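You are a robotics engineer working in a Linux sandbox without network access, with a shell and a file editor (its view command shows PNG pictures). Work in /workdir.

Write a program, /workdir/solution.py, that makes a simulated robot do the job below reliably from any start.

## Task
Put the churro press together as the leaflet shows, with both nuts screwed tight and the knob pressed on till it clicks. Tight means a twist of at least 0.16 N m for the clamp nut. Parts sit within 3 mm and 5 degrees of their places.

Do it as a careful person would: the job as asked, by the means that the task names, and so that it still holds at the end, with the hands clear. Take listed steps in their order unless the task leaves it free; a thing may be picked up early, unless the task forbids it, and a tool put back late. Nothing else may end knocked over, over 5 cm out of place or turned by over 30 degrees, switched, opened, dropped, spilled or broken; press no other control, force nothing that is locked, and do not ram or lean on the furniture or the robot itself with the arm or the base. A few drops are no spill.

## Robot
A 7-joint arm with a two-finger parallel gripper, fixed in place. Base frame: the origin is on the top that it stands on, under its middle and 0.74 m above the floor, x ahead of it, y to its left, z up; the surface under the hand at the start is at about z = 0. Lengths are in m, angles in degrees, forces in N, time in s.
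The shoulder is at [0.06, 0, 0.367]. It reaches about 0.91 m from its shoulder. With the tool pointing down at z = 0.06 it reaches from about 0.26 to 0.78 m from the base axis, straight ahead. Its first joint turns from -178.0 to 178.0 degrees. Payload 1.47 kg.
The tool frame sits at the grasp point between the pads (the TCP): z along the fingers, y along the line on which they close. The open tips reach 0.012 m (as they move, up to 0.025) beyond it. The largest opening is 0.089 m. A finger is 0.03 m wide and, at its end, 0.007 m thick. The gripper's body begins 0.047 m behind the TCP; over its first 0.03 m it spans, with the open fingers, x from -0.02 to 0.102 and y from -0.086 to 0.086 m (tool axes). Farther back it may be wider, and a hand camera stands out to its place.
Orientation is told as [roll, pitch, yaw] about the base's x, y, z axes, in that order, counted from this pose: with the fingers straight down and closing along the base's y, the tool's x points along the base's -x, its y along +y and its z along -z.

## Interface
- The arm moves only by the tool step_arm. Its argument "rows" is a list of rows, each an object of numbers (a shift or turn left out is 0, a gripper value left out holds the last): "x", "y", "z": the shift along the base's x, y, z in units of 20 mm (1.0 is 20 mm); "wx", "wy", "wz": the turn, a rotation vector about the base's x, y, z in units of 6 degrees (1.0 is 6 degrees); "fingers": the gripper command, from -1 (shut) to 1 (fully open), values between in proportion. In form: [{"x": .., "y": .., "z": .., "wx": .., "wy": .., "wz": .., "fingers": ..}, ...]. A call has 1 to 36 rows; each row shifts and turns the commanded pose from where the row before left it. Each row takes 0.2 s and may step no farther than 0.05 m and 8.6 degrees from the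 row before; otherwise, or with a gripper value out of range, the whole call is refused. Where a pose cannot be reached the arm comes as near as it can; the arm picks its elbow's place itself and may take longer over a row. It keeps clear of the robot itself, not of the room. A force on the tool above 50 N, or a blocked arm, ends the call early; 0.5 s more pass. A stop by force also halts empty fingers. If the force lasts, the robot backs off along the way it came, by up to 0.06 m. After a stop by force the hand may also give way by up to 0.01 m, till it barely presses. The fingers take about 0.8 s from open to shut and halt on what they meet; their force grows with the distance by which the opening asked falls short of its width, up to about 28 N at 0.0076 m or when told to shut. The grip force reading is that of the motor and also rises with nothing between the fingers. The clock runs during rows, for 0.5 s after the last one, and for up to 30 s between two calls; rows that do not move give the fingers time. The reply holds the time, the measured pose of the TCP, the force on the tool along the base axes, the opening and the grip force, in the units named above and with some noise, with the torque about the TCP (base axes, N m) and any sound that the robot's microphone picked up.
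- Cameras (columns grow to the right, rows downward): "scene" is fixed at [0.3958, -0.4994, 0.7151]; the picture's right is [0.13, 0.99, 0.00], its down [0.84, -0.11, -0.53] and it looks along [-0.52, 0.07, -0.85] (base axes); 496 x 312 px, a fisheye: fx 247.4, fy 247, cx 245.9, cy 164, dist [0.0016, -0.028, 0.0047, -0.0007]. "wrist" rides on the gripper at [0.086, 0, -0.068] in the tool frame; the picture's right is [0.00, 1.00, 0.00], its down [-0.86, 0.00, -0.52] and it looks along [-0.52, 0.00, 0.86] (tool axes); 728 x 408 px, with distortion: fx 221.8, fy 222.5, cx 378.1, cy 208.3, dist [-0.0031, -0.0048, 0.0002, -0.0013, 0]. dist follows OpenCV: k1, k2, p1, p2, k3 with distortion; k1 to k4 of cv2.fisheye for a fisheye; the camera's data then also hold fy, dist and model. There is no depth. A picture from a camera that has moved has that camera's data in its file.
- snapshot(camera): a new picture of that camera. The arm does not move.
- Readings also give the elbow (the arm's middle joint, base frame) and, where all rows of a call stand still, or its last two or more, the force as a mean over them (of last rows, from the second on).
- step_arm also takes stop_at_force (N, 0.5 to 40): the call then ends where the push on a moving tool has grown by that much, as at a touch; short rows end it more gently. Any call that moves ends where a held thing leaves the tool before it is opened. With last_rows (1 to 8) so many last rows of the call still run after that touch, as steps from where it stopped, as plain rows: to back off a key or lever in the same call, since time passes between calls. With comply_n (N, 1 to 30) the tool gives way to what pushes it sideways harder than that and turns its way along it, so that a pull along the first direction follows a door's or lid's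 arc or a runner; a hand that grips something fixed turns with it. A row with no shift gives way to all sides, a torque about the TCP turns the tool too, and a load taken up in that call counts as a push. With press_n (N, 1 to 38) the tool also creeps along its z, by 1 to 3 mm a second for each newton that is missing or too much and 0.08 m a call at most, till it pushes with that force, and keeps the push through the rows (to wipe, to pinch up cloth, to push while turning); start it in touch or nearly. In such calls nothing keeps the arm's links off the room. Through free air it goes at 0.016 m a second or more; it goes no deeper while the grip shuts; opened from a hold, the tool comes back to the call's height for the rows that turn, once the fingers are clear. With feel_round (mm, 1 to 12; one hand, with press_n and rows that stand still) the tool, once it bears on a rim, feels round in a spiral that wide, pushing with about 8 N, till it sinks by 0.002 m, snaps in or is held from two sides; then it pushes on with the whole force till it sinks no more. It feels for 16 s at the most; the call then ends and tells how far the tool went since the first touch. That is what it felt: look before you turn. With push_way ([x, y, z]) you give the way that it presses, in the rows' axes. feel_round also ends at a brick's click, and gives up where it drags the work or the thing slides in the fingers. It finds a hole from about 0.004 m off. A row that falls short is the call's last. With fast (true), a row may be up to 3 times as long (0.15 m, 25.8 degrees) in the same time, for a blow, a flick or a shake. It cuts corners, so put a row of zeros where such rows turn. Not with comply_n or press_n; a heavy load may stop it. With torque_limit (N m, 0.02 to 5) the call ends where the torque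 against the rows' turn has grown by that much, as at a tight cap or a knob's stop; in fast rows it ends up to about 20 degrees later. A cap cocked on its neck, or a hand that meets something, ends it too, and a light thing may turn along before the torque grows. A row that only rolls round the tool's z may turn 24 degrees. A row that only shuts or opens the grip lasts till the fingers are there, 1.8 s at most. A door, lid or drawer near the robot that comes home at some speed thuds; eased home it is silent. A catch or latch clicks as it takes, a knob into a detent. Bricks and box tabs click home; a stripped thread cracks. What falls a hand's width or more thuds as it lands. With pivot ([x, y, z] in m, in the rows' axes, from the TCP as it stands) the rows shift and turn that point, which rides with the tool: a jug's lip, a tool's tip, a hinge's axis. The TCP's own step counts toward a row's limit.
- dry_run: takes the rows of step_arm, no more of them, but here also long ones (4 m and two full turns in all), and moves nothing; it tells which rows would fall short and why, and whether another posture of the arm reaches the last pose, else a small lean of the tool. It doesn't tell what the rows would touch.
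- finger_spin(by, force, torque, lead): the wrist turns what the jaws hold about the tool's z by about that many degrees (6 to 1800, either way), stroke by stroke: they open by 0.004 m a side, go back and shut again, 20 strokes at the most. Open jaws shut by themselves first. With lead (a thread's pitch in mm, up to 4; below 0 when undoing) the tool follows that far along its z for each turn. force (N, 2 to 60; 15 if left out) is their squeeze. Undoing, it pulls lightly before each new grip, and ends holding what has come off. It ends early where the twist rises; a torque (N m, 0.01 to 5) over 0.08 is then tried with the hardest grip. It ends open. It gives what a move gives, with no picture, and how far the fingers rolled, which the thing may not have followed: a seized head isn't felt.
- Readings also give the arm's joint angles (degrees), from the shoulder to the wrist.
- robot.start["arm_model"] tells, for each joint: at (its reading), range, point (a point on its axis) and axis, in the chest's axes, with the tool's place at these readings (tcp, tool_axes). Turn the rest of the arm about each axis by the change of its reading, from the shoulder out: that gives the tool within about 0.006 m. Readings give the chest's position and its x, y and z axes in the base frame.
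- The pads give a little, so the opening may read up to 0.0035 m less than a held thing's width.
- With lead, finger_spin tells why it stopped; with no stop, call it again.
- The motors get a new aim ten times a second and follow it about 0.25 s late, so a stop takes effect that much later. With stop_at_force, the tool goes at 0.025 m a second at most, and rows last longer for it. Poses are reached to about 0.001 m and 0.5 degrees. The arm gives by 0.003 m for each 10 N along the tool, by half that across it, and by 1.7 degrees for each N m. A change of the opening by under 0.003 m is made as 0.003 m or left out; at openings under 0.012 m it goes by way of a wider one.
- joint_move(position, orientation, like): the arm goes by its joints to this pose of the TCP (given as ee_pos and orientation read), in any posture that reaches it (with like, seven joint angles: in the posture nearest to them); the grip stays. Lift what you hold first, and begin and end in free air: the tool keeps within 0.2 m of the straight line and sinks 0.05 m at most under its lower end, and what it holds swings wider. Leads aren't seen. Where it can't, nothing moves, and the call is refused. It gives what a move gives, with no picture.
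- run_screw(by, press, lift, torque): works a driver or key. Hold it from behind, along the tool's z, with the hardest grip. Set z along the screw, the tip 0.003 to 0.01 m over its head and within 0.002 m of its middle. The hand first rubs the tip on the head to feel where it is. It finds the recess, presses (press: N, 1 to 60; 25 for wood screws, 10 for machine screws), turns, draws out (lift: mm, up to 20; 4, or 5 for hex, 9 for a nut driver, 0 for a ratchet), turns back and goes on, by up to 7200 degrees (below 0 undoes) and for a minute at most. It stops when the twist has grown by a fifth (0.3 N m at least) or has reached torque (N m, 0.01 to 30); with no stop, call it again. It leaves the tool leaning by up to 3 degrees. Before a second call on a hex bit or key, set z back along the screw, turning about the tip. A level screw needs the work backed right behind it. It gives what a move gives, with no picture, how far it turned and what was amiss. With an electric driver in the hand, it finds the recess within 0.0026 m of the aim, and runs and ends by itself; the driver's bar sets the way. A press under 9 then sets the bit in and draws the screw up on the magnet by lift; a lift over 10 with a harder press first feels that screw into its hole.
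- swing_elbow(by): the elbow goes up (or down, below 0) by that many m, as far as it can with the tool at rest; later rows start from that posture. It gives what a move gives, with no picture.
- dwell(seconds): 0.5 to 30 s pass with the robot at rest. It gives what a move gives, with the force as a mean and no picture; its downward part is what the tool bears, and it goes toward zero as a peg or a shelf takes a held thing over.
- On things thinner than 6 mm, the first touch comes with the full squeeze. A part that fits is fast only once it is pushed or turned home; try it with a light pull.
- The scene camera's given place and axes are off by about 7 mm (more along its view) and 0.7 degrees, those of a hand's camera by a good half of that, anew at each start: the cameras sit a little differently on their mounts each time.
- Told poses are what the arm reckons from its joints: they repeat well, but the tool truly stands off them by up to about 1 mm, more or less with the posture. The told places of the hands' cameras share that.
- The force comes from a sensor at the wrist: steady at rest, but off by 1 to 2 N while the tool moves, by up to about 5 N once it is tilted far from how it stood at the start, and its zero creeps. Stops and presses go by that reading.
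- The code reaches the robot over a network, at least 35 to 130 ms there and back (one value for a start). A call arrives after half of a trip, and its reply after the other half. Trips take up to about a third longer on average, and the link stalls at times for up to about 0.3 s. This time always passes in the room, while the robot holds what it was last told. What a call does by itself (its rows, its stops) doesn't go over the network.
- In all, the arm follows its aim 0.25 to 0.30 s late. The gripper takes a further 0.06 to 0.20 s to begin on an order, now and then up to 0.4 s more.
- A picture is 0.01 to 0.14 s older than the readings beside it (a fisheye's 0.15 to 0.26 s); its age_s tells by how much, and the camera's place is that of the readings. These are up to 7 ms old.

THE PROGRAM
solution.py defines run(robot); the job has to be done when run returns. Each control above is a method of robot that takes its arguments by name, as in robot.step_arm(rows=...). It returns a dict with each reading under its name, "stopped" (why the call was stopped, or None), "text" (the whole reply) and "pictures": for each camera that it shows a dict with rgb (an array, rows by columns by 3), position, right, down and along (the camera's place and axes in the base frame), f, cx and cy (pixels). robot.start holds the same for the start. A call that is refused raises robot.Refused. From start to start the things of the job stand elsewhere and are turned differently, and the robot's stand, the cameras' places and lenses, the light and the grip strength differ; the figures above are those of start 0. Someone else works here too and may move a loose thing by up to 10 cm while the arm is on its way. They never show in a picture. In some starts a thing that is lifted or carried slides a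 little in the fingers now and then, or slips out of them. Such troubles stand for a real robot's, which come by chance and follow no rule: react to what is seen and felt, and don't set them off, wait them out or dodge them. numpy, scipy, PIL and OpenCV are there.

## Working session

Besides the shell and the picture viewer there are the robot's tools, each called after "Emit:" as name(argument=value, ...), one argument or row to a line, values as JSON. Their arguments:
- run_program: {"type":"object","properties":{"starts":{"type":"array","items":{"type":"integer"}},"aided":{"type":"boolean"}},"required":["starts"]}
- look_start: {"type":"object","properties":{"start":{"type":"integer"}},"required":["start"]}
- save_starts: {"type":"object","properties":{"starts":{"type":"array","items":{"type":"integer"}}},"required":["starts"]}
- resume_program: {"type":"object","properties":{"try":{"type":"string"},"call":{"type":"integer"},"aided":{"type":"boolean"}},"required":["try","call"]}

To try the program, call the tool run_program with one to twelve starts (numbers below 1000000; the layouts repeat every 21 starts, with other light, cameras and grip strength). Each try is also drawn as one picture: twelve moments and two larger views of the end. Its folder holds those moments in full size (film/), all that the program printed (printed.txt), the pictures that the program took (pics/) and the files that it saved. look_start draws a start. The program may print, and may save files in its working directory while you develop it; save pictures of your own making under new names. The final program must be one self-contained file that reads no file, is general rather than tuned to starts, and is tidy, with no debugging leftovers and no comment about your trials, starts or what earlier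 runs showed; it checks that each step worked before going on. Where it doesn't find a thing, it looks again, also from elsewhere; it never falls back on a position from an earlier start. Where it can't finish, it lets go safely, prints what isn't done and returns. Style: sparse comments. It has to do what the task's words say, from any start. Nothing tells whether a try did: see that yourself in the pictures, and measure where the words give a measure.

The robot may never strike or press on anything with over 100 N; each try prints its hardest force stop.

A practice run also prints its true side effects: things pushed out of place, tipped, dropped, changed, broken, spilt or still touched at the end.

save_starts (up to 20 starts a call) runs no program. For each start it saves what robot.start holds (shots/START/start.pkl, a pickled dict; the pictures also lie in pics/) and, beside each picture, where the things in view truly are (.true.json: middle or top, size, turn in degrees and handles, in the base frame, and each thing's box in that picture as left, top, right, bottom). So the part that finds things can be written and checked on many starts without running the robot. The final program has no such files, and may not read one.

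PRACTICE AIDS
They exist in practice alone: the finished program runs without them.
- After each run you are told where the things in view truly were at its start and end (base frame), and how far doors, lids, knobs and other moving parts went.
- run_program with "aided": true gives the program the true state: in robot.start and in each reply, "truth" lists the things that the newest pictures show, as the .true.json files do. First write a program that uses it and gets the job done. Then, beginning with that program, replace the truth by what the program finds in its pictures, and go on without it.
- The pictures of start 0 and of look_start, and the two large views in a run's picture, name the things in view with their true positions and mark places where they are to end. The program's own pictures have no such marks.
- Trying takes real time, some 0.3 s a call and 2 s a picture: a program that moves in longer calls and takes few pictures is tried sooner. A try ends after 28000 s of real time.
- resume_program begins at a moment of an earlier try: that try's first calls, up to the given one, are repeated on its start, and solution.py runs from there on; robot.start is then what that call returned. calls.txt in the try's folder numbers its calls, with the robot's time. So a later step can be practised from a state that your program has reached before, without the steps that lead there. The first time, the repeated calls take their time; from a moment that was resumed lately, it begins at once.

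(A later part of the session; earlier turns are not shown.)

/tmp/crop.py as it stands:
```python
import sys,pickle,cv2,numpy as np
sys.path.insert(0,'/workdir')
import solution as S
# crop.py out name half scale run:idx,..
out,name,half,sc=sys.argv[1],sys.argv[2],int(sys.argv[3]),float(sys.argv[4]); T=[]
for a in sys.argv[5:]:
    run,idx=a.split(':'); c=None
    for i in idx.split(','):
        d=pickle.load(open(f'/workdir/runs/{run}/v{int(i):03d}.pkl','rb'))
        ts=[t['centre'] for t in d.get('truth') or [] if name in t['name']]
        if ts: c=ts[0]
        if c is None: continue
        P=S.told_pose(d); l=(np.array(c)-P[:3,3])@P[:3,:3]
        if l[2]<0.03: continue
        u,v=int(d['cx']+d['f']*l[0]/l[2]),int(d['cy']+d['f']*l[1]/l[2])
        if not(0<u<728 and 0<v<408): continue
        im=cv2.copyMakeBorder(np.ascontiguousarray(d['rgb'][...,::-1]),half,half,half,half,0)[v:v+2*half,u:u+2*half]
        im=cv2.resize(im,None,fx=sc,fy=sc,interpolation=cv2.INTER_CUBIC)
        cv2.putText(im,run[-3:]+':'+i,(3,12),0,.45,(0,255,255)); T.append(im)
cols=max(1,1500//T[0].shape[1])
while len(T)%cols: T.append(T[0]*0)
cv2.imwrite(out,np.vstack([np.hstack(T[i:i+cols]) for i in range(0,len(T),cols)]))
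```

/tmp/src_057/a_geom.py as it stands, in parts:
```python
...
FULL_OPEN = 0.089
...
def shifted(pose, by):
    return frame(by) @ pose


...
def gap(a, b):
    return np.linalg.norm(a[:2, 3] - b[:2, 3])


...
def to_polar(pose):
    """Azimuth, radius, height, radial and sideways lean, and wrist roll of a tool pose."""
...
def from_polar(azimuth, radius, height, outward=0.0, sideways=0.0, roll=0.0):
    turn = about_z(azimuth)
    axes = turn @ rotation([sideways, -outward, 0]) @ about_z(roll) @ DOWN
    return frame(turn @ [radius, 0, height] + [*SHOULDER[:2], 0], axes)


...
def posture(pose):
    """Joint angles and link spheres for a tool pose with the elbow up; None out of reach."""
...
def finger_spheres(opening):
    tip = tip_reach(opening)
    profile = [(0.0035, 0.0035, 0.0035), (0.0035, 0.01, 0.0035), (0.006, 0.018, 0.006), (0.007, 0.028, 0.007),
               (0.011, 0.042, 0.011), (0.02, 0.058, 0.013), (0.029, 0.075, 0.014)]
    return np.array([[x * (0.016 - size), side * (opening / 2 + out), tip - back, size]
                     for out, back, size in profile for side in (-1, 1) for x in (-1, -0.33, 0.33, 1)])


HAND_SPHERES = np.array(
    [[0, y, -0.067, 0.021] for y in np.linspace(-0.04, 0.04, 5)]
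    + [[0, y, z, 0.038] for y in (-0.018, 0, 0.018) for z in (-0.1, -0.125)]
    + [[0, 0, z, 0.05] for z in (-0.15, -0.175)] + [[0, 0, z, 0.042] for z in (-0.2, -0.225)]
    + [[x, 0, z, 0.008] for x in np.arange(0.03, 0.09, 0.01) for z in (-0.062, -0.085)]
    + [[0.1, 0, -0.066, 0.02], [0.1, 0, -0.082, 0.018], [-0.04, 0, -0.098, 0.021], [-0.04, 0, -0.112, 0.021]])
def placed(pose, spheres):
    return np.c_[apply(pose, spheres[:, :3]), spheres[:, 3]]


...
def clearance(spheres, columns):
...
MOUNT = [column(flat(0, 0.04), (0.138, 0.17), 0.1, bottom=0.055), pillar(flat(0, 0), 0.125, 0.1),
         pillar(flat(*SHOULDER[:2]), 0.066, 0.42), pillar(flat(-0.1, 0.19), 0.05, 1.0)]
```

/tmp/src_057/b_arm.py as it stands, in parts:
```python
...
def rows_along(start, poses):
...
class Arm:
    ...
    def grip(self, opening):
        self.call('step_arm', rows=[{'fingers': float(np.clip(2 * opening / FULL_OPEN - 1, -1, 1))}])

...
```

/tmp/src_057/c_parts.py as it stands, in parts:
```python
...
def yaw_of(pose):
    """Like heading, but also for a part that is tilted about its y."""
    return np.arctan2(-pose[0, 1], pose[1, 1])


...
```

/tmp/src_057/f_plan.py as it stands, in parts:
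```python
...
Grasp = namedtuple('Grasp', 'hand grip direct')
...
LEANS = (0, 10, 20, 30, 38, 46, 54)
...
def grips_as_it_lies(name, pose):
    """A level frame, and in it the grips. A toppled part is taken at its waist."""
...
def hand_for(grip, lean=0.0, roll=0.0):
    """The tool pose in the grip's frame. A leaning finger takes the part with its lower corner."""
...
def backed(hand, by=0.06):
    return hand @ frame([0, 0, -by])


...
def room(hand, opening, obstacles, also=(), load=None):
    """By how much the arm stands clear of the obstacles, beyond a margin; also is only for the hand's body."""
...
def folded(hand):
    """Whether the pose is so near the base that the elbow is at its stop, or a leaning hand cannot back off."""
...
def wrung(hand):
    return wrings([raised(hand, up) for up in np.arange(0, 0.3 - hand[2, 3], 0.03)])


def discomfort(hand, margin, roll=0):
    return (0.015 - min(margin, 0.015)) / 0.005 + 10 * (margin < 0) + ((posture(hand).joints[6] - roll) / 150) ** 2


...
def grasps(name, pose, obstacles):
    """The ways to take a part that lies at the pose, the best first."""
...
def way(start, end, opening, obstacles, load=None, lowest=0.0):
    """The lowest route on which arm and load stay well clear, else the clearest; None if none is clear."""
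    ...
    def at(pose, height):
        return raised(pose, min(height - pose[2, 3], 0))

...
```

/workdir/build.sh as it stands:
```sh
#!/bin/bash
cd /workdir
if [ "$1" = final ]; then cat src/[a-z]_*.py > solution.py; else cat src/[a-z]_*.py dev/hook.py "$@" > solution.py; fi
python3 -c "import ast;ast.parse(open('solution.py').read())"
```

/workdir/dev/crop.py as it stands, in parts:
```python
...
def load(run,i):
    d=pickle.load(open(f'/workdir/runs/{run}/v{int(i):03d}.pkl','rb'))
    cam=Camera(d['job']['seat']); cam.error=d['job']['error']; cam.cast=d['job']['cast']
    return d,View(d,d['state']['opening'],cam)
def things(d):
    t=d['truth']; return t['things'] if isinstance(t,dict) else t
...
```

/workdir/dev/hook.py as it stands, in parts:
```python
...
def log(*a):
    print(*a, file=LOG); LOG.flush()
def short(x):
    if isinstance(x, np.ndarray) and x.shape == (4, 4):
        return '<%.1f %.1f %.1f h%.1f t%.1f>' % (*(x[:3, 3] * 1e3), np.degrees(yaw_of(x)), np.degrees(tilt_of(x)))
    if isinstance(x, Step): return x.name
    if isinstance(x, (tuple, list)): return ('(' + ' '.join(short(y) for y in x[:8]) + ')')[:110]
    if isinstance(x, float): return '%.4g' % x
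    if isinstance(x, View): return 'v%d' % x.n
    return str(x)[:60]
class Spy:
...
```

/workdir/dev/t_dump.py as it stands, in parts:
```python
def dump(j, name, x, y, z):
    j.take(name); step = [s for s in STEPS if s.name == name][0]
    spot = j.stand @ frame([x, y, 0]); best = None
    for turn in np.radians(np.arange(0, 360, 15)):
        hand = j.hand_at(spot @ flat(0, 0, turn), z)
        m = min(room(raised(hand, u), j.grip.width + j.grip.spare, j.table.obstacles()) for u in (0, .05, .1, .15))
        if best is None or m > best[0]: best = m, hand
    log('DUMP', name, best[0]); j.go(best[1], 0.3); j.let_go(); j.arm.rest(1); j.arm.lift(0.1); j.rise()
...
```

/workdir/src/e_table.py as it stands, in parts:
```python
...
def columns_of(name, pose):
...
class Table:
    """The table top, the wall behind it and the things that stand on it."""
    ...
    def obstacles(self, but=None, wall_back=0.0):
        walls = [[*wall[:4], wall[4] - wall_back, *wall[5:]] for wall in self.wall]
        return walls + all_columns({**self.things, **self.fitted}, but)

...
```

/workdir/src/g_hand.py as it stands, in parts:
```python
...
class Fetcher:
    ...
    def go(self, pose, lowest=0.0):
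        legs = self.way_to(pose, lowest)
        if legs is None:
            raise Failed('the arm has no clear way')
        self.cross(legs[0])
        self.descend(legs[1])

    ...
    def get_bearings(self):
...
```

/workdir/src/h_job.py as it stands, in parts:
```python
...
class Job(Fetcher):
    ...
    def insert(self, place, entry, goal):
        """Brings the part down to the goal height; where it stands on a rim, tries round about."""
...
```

```bash
cd /workdir; cat > /tmp/t335.py <<'E'
import sys,copy,time
sys.path.insert(0,'/workdir/dev')
from crop import *
for run,i in (('059_start335',28),('059_start314',40),('057_start314',30)):
    d,v=load(run,i)
    t=Table(); t.__dict__.update(copy.deepcopy(d['job']['table']))
    p=t.things['plate']; print(run,p[:3,3].round(4),np.degrees(yaw_of(p)).round(1), [ (n,x[:2,3].round(3).tolist()) for n,x in t.things.items() if gap(x,p)<0.25])
    t0=time.time()
    G=grasps('plate',p,t.obstacles(but='plate')); print(len(G),time.time()-t0)
    for g in G[:16]:
        print('  ',g.hand[:3,3].round(3),np.degrees(to_polar(g.hand)[3:]).round(),g.grip.at,g.grip.width,posture(g.hand).joints.round(), round(room(g.hand,g.grip.width+g.grip.spare,t.obstacles(but='plate')),4))
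E
python3 /tmp/t335.py; grep -n "hover_over plate" -A8 runs/057_start314/log.txt | cut -c1-200 | head -30; grep -n "hover_over plate" -B12 runs/059_start335/log.txt | cut -c1-200 | head -30
```

```text
059_start335 [0.168 0.05  0.   ] 76.0 [('plate', [0.168, 0.05]), ('holder', [0.169, 0.263]), ('nozzle', [0.323, 0.169]), ('rest', [0.404, 0.04])]
10 0.3372187614440918
   [0.195 0.043 0.033] [-20. -12.  60.] (0, -0.0228) 0.0083 [ 19.  14.   0. 171. -37.  18. -22.] 0.0032
   [0.196 0.046 0.034] [-25. -20.  60.] (0, -0.0228) 0.0083 [ 30.  18.   0. 165. -30.  29. -18.] 0.0056
   [0.195 0.043 0.033] [ -20.  -12. -120.] (0, -0.0228) 0.0083 [ 19.  14.   0. 171. -37.  18. 158.] 0.0032
   [0.196 0.046 0.034] [ -25.  -20. -120.] (0, -0.0228) 0.0083 [ 30.  18.   0. 165. -30.  29. 162.] 0.0056
   [0.193 0.044 0.032] [-16. -14.  59.] (0, -0.0228) 0.0083 [ 18.  15.   0. 171. -55.  17.  -3.] -0.0048
   [0.194 0.047 0.033] [-21. -22.  58.] (0, -0.0228) 0.0083 [ 31.  18.   0. 166. -39.  27.  -7.] -0.002
   [0.194 0.05  0.032] [-26. -29.  58.] (0, -0.0228) 0.0083 [ 38.  22.   0. 161. -32.  36.  -7.] -0.0032
   [0.195 0.042 0.032] [-15.  -3.  59.] (0, -0.0228) 0.0083 [  4.  14.   0. 174. -51.   8. -21.] 0.0008
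   [0.197 0.049 0.033] [-29. -27.  60.] (0, -0.0228) 0.0083 [ 36.  23.   0. 159. -27.  38. -16.] -0.002
   [0.195 0.042 0.032] [ -15.   -3. -121.] (0, -0.0228) 0.0083 [  4.  14.   0. 174. -51.   8. 159.] 0.0008
059_start314 [0.166 0.048 0.   ] 72.0 [('plate', [0.166, 0.048]), ('holder', [0.171, 0.261]), ('nozzle', [0.322, 0.168]), ('rest', [0.404, 0.038])]
10 0.32673168182373047
   [0.193 0.04  0.033] [-20. -11.  57.] (0, -0.0228) 0.0083 [ 17.  14.   0. 171. -35.  18. -21.] 0.0028
   [0.194 0.043 0.034] [-26. -19.  57.] (0, -0.0228) 0.0083 [ 28.  18.   0. 165. -28.  29. -18.] 0.0061
   [0.193 0.04  0.033] [ -20.  -11. -123.] (0, -0.0228) 0.0083 [ 17.  14.   0. 171. -35.  18. 159.] 0.0028
   [0.194 0.043 0.034] [ -26.  -19. -123.] (0, -0.0228) 0.0083 [ 28.  18.   0. 165. -28.  29. 162.] 0.0061
   [0.19  0.04  0.032] [-16. -13.  56.] (0, -0.0228) 0.0083 [ 16.  14.   0. 172. -53.  16.  -3.] -0.0051
   [0.191 0.043 0.033] [-22. -21.  55.] (0, -0.0228) 0.0083 [ 29.  17.   0. 167. -37.  27.  -7.] -0.0013
   [0.192 0.039 0.032] [-15.  -2.  57.] (0, -0.0228) 0.0083 [  2.  14.   0. 175. -51.   7. -20.] -0.0005
   [0.192 0.046 0.032] [-27. -27.  55.] (0, -0.0228) 0.0083 [ 36.  22.   0. 161. -30.  36.  -7.] -0.0032
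   [0.192 0.039 0.032] [ -15.   -2. -123.] (0, -0.0228) 0.0083 [  2.  14.   0. 175. -51.   7. 160.] -0.0005
   [0.194 0.045 0.033] [-30. -25.  57.] (0, -0.0228) 0.0083 [ 34.  23.   0. 159. -25.  37. -16.] -0.002
057_start314 [0.174 0.056 0.   ] 76.0 [('plate', [0.174, 0.056]), ('holder', [0.171, 0.261]), ('nozzle', [0.322, 0.168]), ('rest', [0.404, 0.04])]
11 0.29142284393310547
   [0.199 0.05  0.032] [-16. -13.  57.] (0, -0.0228) 0.0083 [ 20.  15.   0. 171. -51.  17.  -6.] 0.0012
   [0.2   0.053 0.033] [-22. -22.  57.] (0, -0.0228) 0.0083 [ 32.  18.   0. 165. -37.  28.  -8.] 0.004
   [0.201 0.048 0.032] [-15.  -3.  58.] (0, -0.0228) 0.0083 [  8.  14.   0. 174. -41.   8. -27.] 0.0067
   [0.201 0.049 0.033] [-20. -11.  59.] (0, -0.0228) 0.0083 [ 21.  15.   0. 170. -33.  19. -23.] 0.0092
   [0.201 0.048 0.032] [ -15.   -3. -122.] (0, -0.0228) 0.0083 [  8.  14.   0. 174. -41.   8. 153.] 0.0067
   [0.201 0.049 0.033] [ -20.  -11. -121.] (0, -0.0228) 0.0083 [ 21.  15.   0. 170. -33.  19. 157.] 0.0092
   [0.197 0.054 0.031] [-17. -24.  55.] (0, -0.0228) 0.0083 [ 34.  18.   0. 166. -47.  27.   6.] -0.0048
   [0.198 0.056 0.031] [-22. -31.  54.] (0, -0.0228) 0.0083 [ 41.  22.   0. 161. -37.  35.   3.] -0.0048
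   [0.2   0.056 0.032] [-26. -28.  56.] (0, -0.0228) 0.0083 [ 39.  22.   0. 159. -31.  37.  -8.] -0.0032
   [0.201 0.049 0.033] [ 2. 23. 55.] (0, -0.0228) 0.0083 [-39.  29.   0. 174. -72. -14. -44.] -0.0019
   [0.201 0.049 0.033] [   2.   23. -125.] (0, -0.0228) 0.0083 [-39.  29.   0. 174. -72. -14. 136.] -0.0019
246:> hover_over plate ()
247-   #168 dry would fall short: row 26 (row 26: the arm would meet the robot's body; short by 0.019 m and 0.0 degrees; no clear posture reaches the last pose from here; it do
248-   #169 dry would fall short: row 27 (row 27: the arm would meet the robot's body; short by 0.017 m and 0.0 degrees; no clear posture reaches the last pose from here; it do
249-   #170 dry would fall short: row 26 (row 26: the arm would meet the robot's body; short by 0.005 m and 0.0 degrees; no clear posture reaches the last pose from here; it do
250-   #171 dry every row is in reach
251-   #172 step_ 11 t 307.5 [0.3711, -0.0739, 0.2799] [-9.5, -2.6, -93.0] F [-0.1, -0.1, -0.2] M [0.01, -0.02, 0.0] op 0.0598 0.1 J [-24, -19, 12, 143, 0, 65, -99] 
252-   #173 joint t 308.6 [0.3713, -0.0728, 0.2798] [-9.6, -2.6, -93.0] F [-0.1, 0.0, -0.2] M [-0.03, -0.03, 0.0] op 0.0598 0.0 J [-10, -19, 0, 142, -4, 65, -95] 
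253-   #174 step_ 5 t 310.4 [0.3539, 0.1256, 0.2796] [-11.6, -19.6, -99.9] F [0.1, -0.3, -0.2] M [0.03, -0.01, -0.01] op 0.0598 0.1 J [4, -9, 24, 133, -5, 77, -49] 
254-   #175 joint t 312.6 [0.3537, 0.1259, 0.28] [-11.6, -19.4, -100.0] F [0.2, -0.1, -0.1] M [0.0, 0.03, -0.01] op 0.0598 0.0 J [22, -8, 6, 132, -7, 77, -47] 
--
292:> hover_over plate ()
293-   #201 dry every row is in reach
294-   #202 step_ 10 t 370.7 [0.4897, -0.3052, 0.2802] [0.1, 0.1, 63.6] F [-0.1, -0.1, -0.2] M [0.01, -0.02, 0.0] op 0.0241 0.0 J [-26, 14, -11, 108, 3, 59, 79] 
295-   #203 picture v034
296-   #204 step_ 1 t 372.1 [0.4895, -0.3054, 0.2802] [0.1, 0.0, 63.6] F [-0.1, -0.1, -0.2] M [0.0, -0.03, 0.0] op 0.0241 0.0 J [-26, 14, -11, 108, 3, 59, 79] 
297-   #205 step_ 6 6 t 380.7 [0.4895, -0.3053, 0.087] [0.1, 0.0, 63.7] F [-0.2, 0.1, -0.3] M [-0.03, -0.05, 0.01] op 0.0241 0.1 J [-29, 33, -7, 115, 7, 32, 76] 
298-   #206 picture v035
299-> locate (v34 v35) plate
300-  fit <510.1 -315.7 0.0 h-115.7 t0.0> inhand <-0.3 -23.4 86.5 h179.4 t179.9> 0.67
213-   #150 step_ 1 t 257.4 [0.2632, -0.1798, 0.0476] [0.1, -0.4, 93.9] F [0.5, 0.3, 0.0] M [-0.07, 0.07, 0.0] op 0.0209 0.0 J [-38, 14, 1, 166, 15, 0, 34] 
214-< put_in None
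215-   #151 step_ 3 t 258.6 [0.2626, -0.1802, 0.0682] [0.1, -0.3, 93.9] F [0.0, 0.2, -0.4] M [-0.03, 0.0, 0.01] op 0.0209 0.0 J [-32, 8, -6, 167, 12, 5, 36] 
216-   #152 step_ 1 t 259.8 [0.2626, -0.1802, 0.0681] [0.1, -0.3, 93.9] F [0.1, 0.2, -0.5] M [-0.05, 0.01, 0.0] op 0.06 0.1 J [-32, 8, -6, 167, 12, 5, 36] 
217-   #153 step_ 2 t 260.9 [0.2628, -0.1801, 0.1073] [0.0, -0.3, 93.9] F [0.7, 0.4, -0.8] M [-0.07, 0.1, 0.0] op 0.06 0.0 J [-29, -5, -14, 169, -4, 16, 47] 
218-   #154 picture v028
219-> verify pan v28
220-  fit <289.7 -178.2 15.3 h94.1 t0.0> inhand <0.3 -26.4 92.1 h-0.2 t179.7> 0.91
221-< verify True
222-< fit_part None
223-> fit_part plate
224-> take plate
225:> hover_over plate ()
--
259-   #187 step_ 2 6 t 314.7 [0.2899, 0.0978, 0.309] [0.0, -0.2, 152.8] F [-0.1, -0.3, -0.2] M [0.03, -0.02, 0.01] op 0.0887 0.0 J [32, -46, -8, 157, -6, 69, 56] 
260-   #188 picture v030
261-   #189 step_ 14 t 318.2 [0.29, 0.098, 0.3097] [-0.1, 0.1, -106.9] F [-0.2, 0.5, -0.4] M [-0.09, -0.03, 0.0] op 0.0887 0.1 J [57, -52, -28, 156, -23, 74, -28] 
262-   #190 joint t 319.7 [0.2901, 0.0983, 0.3093] [0.1, 0.0, -106.9] F [0.2, -0.1, -0.2] M [-0.01, 0.01, 0.01] op 0.0887 0.1 J [23, -46, 0, 157, 0, 68, -50] 
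263-   #191 step_ 2 6 t 320.7 [0.29, 0.0983, 0.3095] [0.1, 0.1, -106.9] F [0.0, 0.2, -0.3] M [-0.04, -0.02, 0.01] op 0.0887 0.0 J [24, -46, 0, 157, 0, 69, -50] 
264-   #192 picture v031
265-   #193 step_ 12 t 323.8 [0.2899, 0.0984, 0.31] [0.0, 0.0, -26.7] F [-0.2, 0.1, -0.2] M [-0.03, -0.04, 0.0] op 0.0887 0.0 J [43, -48, -17, 157, -14, 70, -117] 
266-   #194 joint t 325.0 [0.2903, 0.0982, 0.3095] [-0.1, -0.1, -26.8] F [-0.1, 0.5, -0.5] M [-0.09, -0.02, 0.01] op 0.0887 0.0 J [23, -46, 0, 157, 0, 69, -130] 
267-   #195 step_ 2 6 t 326.0 [0.2902, 0.0983, 0.3097] [0.0, -0.1, -26.8] F [-0.1, 0.5, -0.6] M [-0.08, -0.03, 0.0] op 0.0887 0.0 J [23, -46, 0, 157, 0, 69, -130] 
268-   #196 picture v032
269-< drag None
270-< hover_over None
271:> hover_over plate ()
--
304-   #228 step_ 2 6 t 380.2 [0.3046, 0.0494, 0.3101] [0.0, -0.2, 141.3] F [0.4, 0.2, 0.0] M [-0.04, 0.04, 0.0] op 0.0887 0.1 J [13, -46, -1, 157, -1, 69, 51] 
305-   #229 picture v034
```

```bash
cd /workdir; for f in runs/0[3-5]*/log.txt; do r=$(basename $(dirname $f)); s=${r#*start}; n=$(grep -c "would meet the robot" $f); d=$(grep -c "^> drag" $f); if [ $n -gt 0 ]; then echo "L$((s%21)) $r meet=$n drags=$d first: $(grep -m1 -B40 'would meet the robot' $f | grep '^> \(hover_over\|spot_for\|drag\)' | tail -1 | cut -c1-30)"; fi; done | sort -V | cut -c1-100
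```

```text
L0 059_start336 meet=4 drags=1 first: > drag nozzle
L5 031_start47 meet=2 drags=0 first: > hover_over plate ()
L5 039_start47 meet=2 drags=0 first: > hover_over plate ()
L5 042_start215 meet=6 drags=0 first: > hover_over plate ()
L5 044_start236 meet=2 drags=0 first: > hover_over plate ()
L5 048_start257 meet=2 drags=0 first: > hover_over plate ()
L5 052_start278 meet=2 drags=0 first: > hover_over plate ()
L5 057_start320 meet=2 drags=0 first: > hover_over plate ()
L5 059_start320 meet=2 drags=2 first: > hover_over plate ()
L6 057_start321 meet=4 drags=1 first: 
L7 057_start322 meet=25 drags=6 first: > drag ring
L11 046_start242 meet=1 drags=2 first: > hover_over barrel ()
L12 054_start285 meet=2 drags=2 first: > hover_over second nut ()
L14 042_start224 meet=6 drags=1 first: > hover_over plate ()
L14 051_start266 meet=9 drags=1 first: > hover_over plate ()
L14 054_start287 meet=13 drags=2 first: > hover_over plate ()
L14 056_start308 meet=7 drags=7 first: > hover_over plate ()
L15 052_start267 meet=4 drags=6 first: 
L15 053_start267 meet=1 drags=0 first: 
L15 054_start288 meet=2 drags=0 first: > hover_over nozzle ()
L16 056_start310 meet=5 drags=39 first: > hover_over plate (<212.3 -17
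L18 052_start270 meet=8 drags=14 first: > drag first nut
L20 038_start146 meet=2 drags=0 first: > hover_over plate ()
L20 040_start209 meet=3 drags=0 first: > hover_over plate ()
L20 048_start251 meet=11 drags=1 first: > hover_over plate ()
L20 051_start272 meet=2 drags=0 first: > hover_over plate ()
L20 057_start314 meet=3 drags=4 first: > hover_over plate ()
L20 059_start314 meet=11 drags=5 first: > hover_over plate ()
L20 059_start335 meet=22 drags=16 first: > hover_over plate ()
```

```bash
cd /workdir; cat > dev/t_reach.py <<'E'

# ---- reach test
def all_grasps(name, pose, obstacles):
    found, itself = [], columns_of(name, pose)
    level, choices = grips_as_it_lies(name, pose)
    for effort, lean, roll in sorted((lean / 12 + roll / 2, lean, roll) for lean in LEANS for roll in (0, 6, 11)):
        for grip, a, b in product(choices, {lean, -lean}, {roll, -roll}):
            if grip.width * roll > 0.41:
                continue
            hand, opening = level @ hand_for(grip, *np.radians([a, b])), grip.width + grip.spare
            margin = room(hand, opening, obstacles, itself)
            if margin > -0.012 and not folded(hand):
                margin = min(margin, room(backed(hand), opening, obstacles))
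                if margin > -0.012:
                    found.append((discomfort(hand, margin) + 4 + effort + abs(grip.at[0]) / 0.04 + 12 * wrung(hand), Grasp(hand, grip, False), a, b, margin))
    return sorted(found, key=lambda item: item[0])

def run(robot):
    robot = Spy(robot)
    job = Job(robot); job.get_bearings()
    true = [t for t in robot.r.snapshot(camera='scene')['truth'] + robot.start['truth'] if 'plate' in t['name']]
    p0 = job.table.things['plate']; log('EST', short(p0), true and true[0]['centre'])
    job.go(from_polar(0.2, 0.33, 0.33))
    out = []
    for dx in (0, -0.006):
        p = shifted(p0, [dx, 0])
        job.table.things['plate'] = p
        t0 = time.time(); G = all_grasps('plate', p, job.table.obstacles(but='plate')); log('N', len(G), time.time() - t0)
        for cost, g, a, b, m in G[:60]:
            op = g.grip.width + g.grip.spare
            legs = way(job.arm.aim, backed(g.hand), op, job.table.obstacles(), lowest=0.27)
            if not legs: log('G noway', short(g.hand)); continue
            poses = sum(legs, []) + [g.hand]
            rows = rows_along(job.arm.aim, poses[::-int(len(poses) / 30 + 1)][::-1]); rows[0]['fingers'] = 2 * op / FULL_OPEN - 1
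            text = robot.r.dry_run(rows=rows)['text']
            arm = posture(g.hand); fingers, body = placed(g.hand, finger_spheres(round(op, 3))), placed(g.hand, HAND_SPHERES)
            log('G %.1f' % cost, short(g.hand), g.grip.at, round(g.grip.facing, 1), g.grip.width, a, b, 'm %.4f' % m, 'fing %.3f body %.3f arm %.3f' % (clearance(fingers, MOUNT), clearance(body, MOUNT), clearance(arm.spheres, MOUNT[:1])), arm.joints.round(), len(rows), text[:110])
            out.append((g.hand, op, text))
    pickle.dump(out, open('reach.pkl', 'wb'))
E
./build.sh dev/t_reach.py
```

```text
(no output)
```

Emit:
run_program(
  starts=[335,329,320],
  aided=true,
)

```text
start 335: the program ran to its end; ended at 90 s after 76 calls; force stops 0; side effects: none; picture: runs/060_start335/film.png
truly, at the start (base frame, m): press stand middle [0.289, -0.179, 0.122], turned -86.0 degrees; drip pan middle [0.305, 0.025, 0.009], turned -66.0 degrees; bridge plate middle [0.173, 0.049, 0.006], turned -105.0 degrees; nozzle holder middle [0.171, 0.262, 0.022], turned 21.0 degrees; star nozzle middle [0.322, 0.17, 0.019], turned 127.0 degrees; seal ring middle [0.397, 0.261, 0.004], turned -83.0 degrees; dough barrel middle [0.447, -0.061, 0.055], turned 172.0 degrees; dough plunger middle [0.41, -0.206, 0.076], turned -163.0 degrees; guide bar middle [0.187, -0.518, 0.007], turned -81.0 degrees; stop collar middle [0.264, -0.385, 0.006], turned 46.0 degrees; clamp nut middle [0.409, 0.184, 0.008], turned 167.0 degrees; clamp nut middle [0.127, -0.258, 0.008], turned -3.0 degrees; palm knob middle [0.04, -0.293, 0.017], turned 15.0 degrees; nozzle rest middle [0.405, 0.04, 0.016], turned 90.0 degrees; churro press leaflet middle [0.597, 0.083, 0.133], turned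 -90.0 degrees
truly, at the end (base frame, m): press stand middle [0.289, -0.179, 0.122], turned -86.0 degrees; drip pan middle [0.305, 0.025, 0.009], turned -66.0 degrees; bridge plate middle [0.173, 0.049, 0.006], turned -105.0 degrees; nozzle holder middle [0.171, 0.262, 0.022], turned 21.0 degrees; star nozzle middle [0.322, 0.17, 0.019], turned 127.0 degrees; seal ring middle [0.397, 0.261, 0.004], turned -83.0 degrees; dough barrel middle [0.447, -0.061, 0.055], turned 172.0 degrees; dough plunger middle [0.41, -0.206, 0.076], turned -163.0 degrees; guide bar middle [0.187, -0.518, 0.007], turned -81.0 degrees; stop collar middle [0.264, -0.385, 0.006], turned 46.0 degrees; clamp nut middle [0.409, 0.184, 0.008], turned 167.0 degrees; clamp nut middle [0.127, -0.258, 0.008], turned -3.0 degrees; palm knob middle [0.04, -0.293, 0.017], turned 15.0 degrees; nozzle rest middle [0.405, 0.04, 0.016], turned 90.0 degrees; churro press leaflet middle [0.597, 0.083, 0.133], turned -90.0 degrees

start 329: the program ran to its end; ended at 93 s after 113 calls; force stops 0; side effects: none; picture: runs/060_start329/film.png
truly, at the start (base frame, m): press stand middle [0.268, -0.135, 0.122], turned -97.0 degrees; drip pan middle [0.335, 0.065, 0.009], turned 96.0 degrees; bridge plate middle [0.199, 0.141, 0.006], turned -90.0 degrees; nozzle holder middle [0.295, 0.172, 0.022], turned -78.0 degrees; star nozzle middle [0.199, 0.288, 0.019], turned -138.0 degrees; seal ring middle [0.333, 0.271, 0.004], turned -47.0 degrees; dough barrel middle [0.189, -0.402, 0.055], turned 49.0 degrees; dough plunger middle [0.278, -0.434, 0.076], turned -180.0 degrees; guide bar middle [0.067, -0.336, 0.007], turned -71.0 degrees; stop collar middle [0.439, -0.144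, 0.006], turned -85.0 degrees; clamp nut middle [0.315, 0.368, 0.008], turned -167.0 degrees; clamp nut middle [0.369, -0.297, 0.008], turned -32.0 degrees; palm knob middle [0.436, -0.369, 0.017], turned -125.0 degrees; churro press leaflet middle [0.564, 0.144, 0.133], turned -90.0 degrees; nozzle rest middle [0.405, 0.09, 0.016], turned 90.0 degrees
truly, at the end (base frame, m): press stand middle [0.268, -0.135, 0.122], turned -97.0 degrees; drip pan middle [0.335, 0.065, 0.009], turned 96.0 degrees; bridge plate middle [0.199, 0.141, 0.006], turned -90.0 degrees; nozzle holder middle [0.295, 0.172, 0.022], turned -78.0 degrees; star nozzle middle [0.199, 0.288, 0.019], turned -138.0 degrees; seal ring middle [0.333, 0.271, 0.004], turned -47.0 degrees; dough barrel middle [0.189, -0.402, 0.055], turned 49.0 degrees; dough plunger middle [0.278, -0.434, 0.076], turned -180.0 degrees; guide bar middle [0.067, -0.336, 0.007], turned -71.0 degrees; stop collar middle [0.439, -0.144, 0.006], turned -85.0 degrees; clamp nut middle [0.315, 0.368, 0.008], turned -167.0 degrees; clamp nut middle [0.369, -0.297, 0.008], turned -32.0 degrees; palm knob middle [0.436, -0.369, 0.017], turned -125.0 degrees; churro press leaflet middle [0.564, 0.144, 0.133], turned -90.0 degrees; nozzle rest middle [0.405, 0.09, 0.016], turned 90.0 degrees

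start 320: the program ran to its end; ended at 91 s after 119 calls; force stops 0; side effects: none; picture: runs/060_start320/film.png
truly, at the start (base frame, m): press stand middle [0.305, -0.16, 0.122], turned -90.0 degrees; drip pan middle [0.287, 0.026, 0.009], turned 108.0 degrees; bridge plate middle [0.182, 0.129, 0.006], turned -104.0 degrees; nozzle holder middle [0.397, 0.125, 0.022], turned 163.0 degrees; star nozzle middle [0.45, -0.258, 0.019], turned -144.0 degrees; seal ring middle [0.409, 0.24, 0.004], turned 159.0 degrees; dough barrel middle [0.219, -0.339, 0.055], turned 172.0 degrees; dough plunger middle [0.52, -0.371, 0.076], turned 138.0 degrees; guide bar middle [0.199, -0.519, 0.007], turned 137.0 degrees; stop collar middle [0.326, -0.506, 0.006], turned -151.0 degrees; clamp nut middle [0.341, 0.223, 0.008], turned -86.0 degrees; clamp nut middle [0.416, -0.118, 0.008], turned -149.0 degrees; palm knob middle [0.415, -0.034, 0.017], turned -75.0 degrees; nozzle rest middle [0.405, 0.04, 0.016], turned 90.0 degrees; churro press leaflet middle [0.592, 0.04, 0.133], turned -90.0 degrees
truly, at the end (base frame, m): press stand middle [0.305, -0.16, 0.122], turned -90.0 degrees; drip pan middle [0.287, 0.026, 0.009], turned 108.0 degrees; bridge plate middle [0.182, 0.129, 0.006], turned -104.0 degrees; nozzle holder middle [0.397, 0.125, 0.022], turned 163.0 degrees; star nozzle middle [0.45, -0.258, 0.019], turned -144.0 degrees; seal ring middle [0.409, 0.24, 0.004], turned 159.0 degrees; dough barrel middle [0.219, -0.339, 0.055], turned 172.0 degrees; dough plunger middle [0.52, -0.371, 0.076], turned 138.0 degrees; guide bar middle [0.199, -0.519, 0.007], turned 137.0 degrees; stop collar middle [0.326, -0.506, 0.006], turned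 -151.0 degrees; clamp nut middle [0.341, 0.223, 0.008], turned -86.0 degrees; clamp nut middle [0.416, -0.118, 0.008], turned -149.0 degrees; palm knob middle [0.415, -0.034, 0.017], turned -75.0 degrees; nozzle rest middle [0.405, 0.04, 0.016], turned 90.0 degrees; churro press leaflet middle [0.592, 0.04, 0.133], turned -90.0 degrees
```

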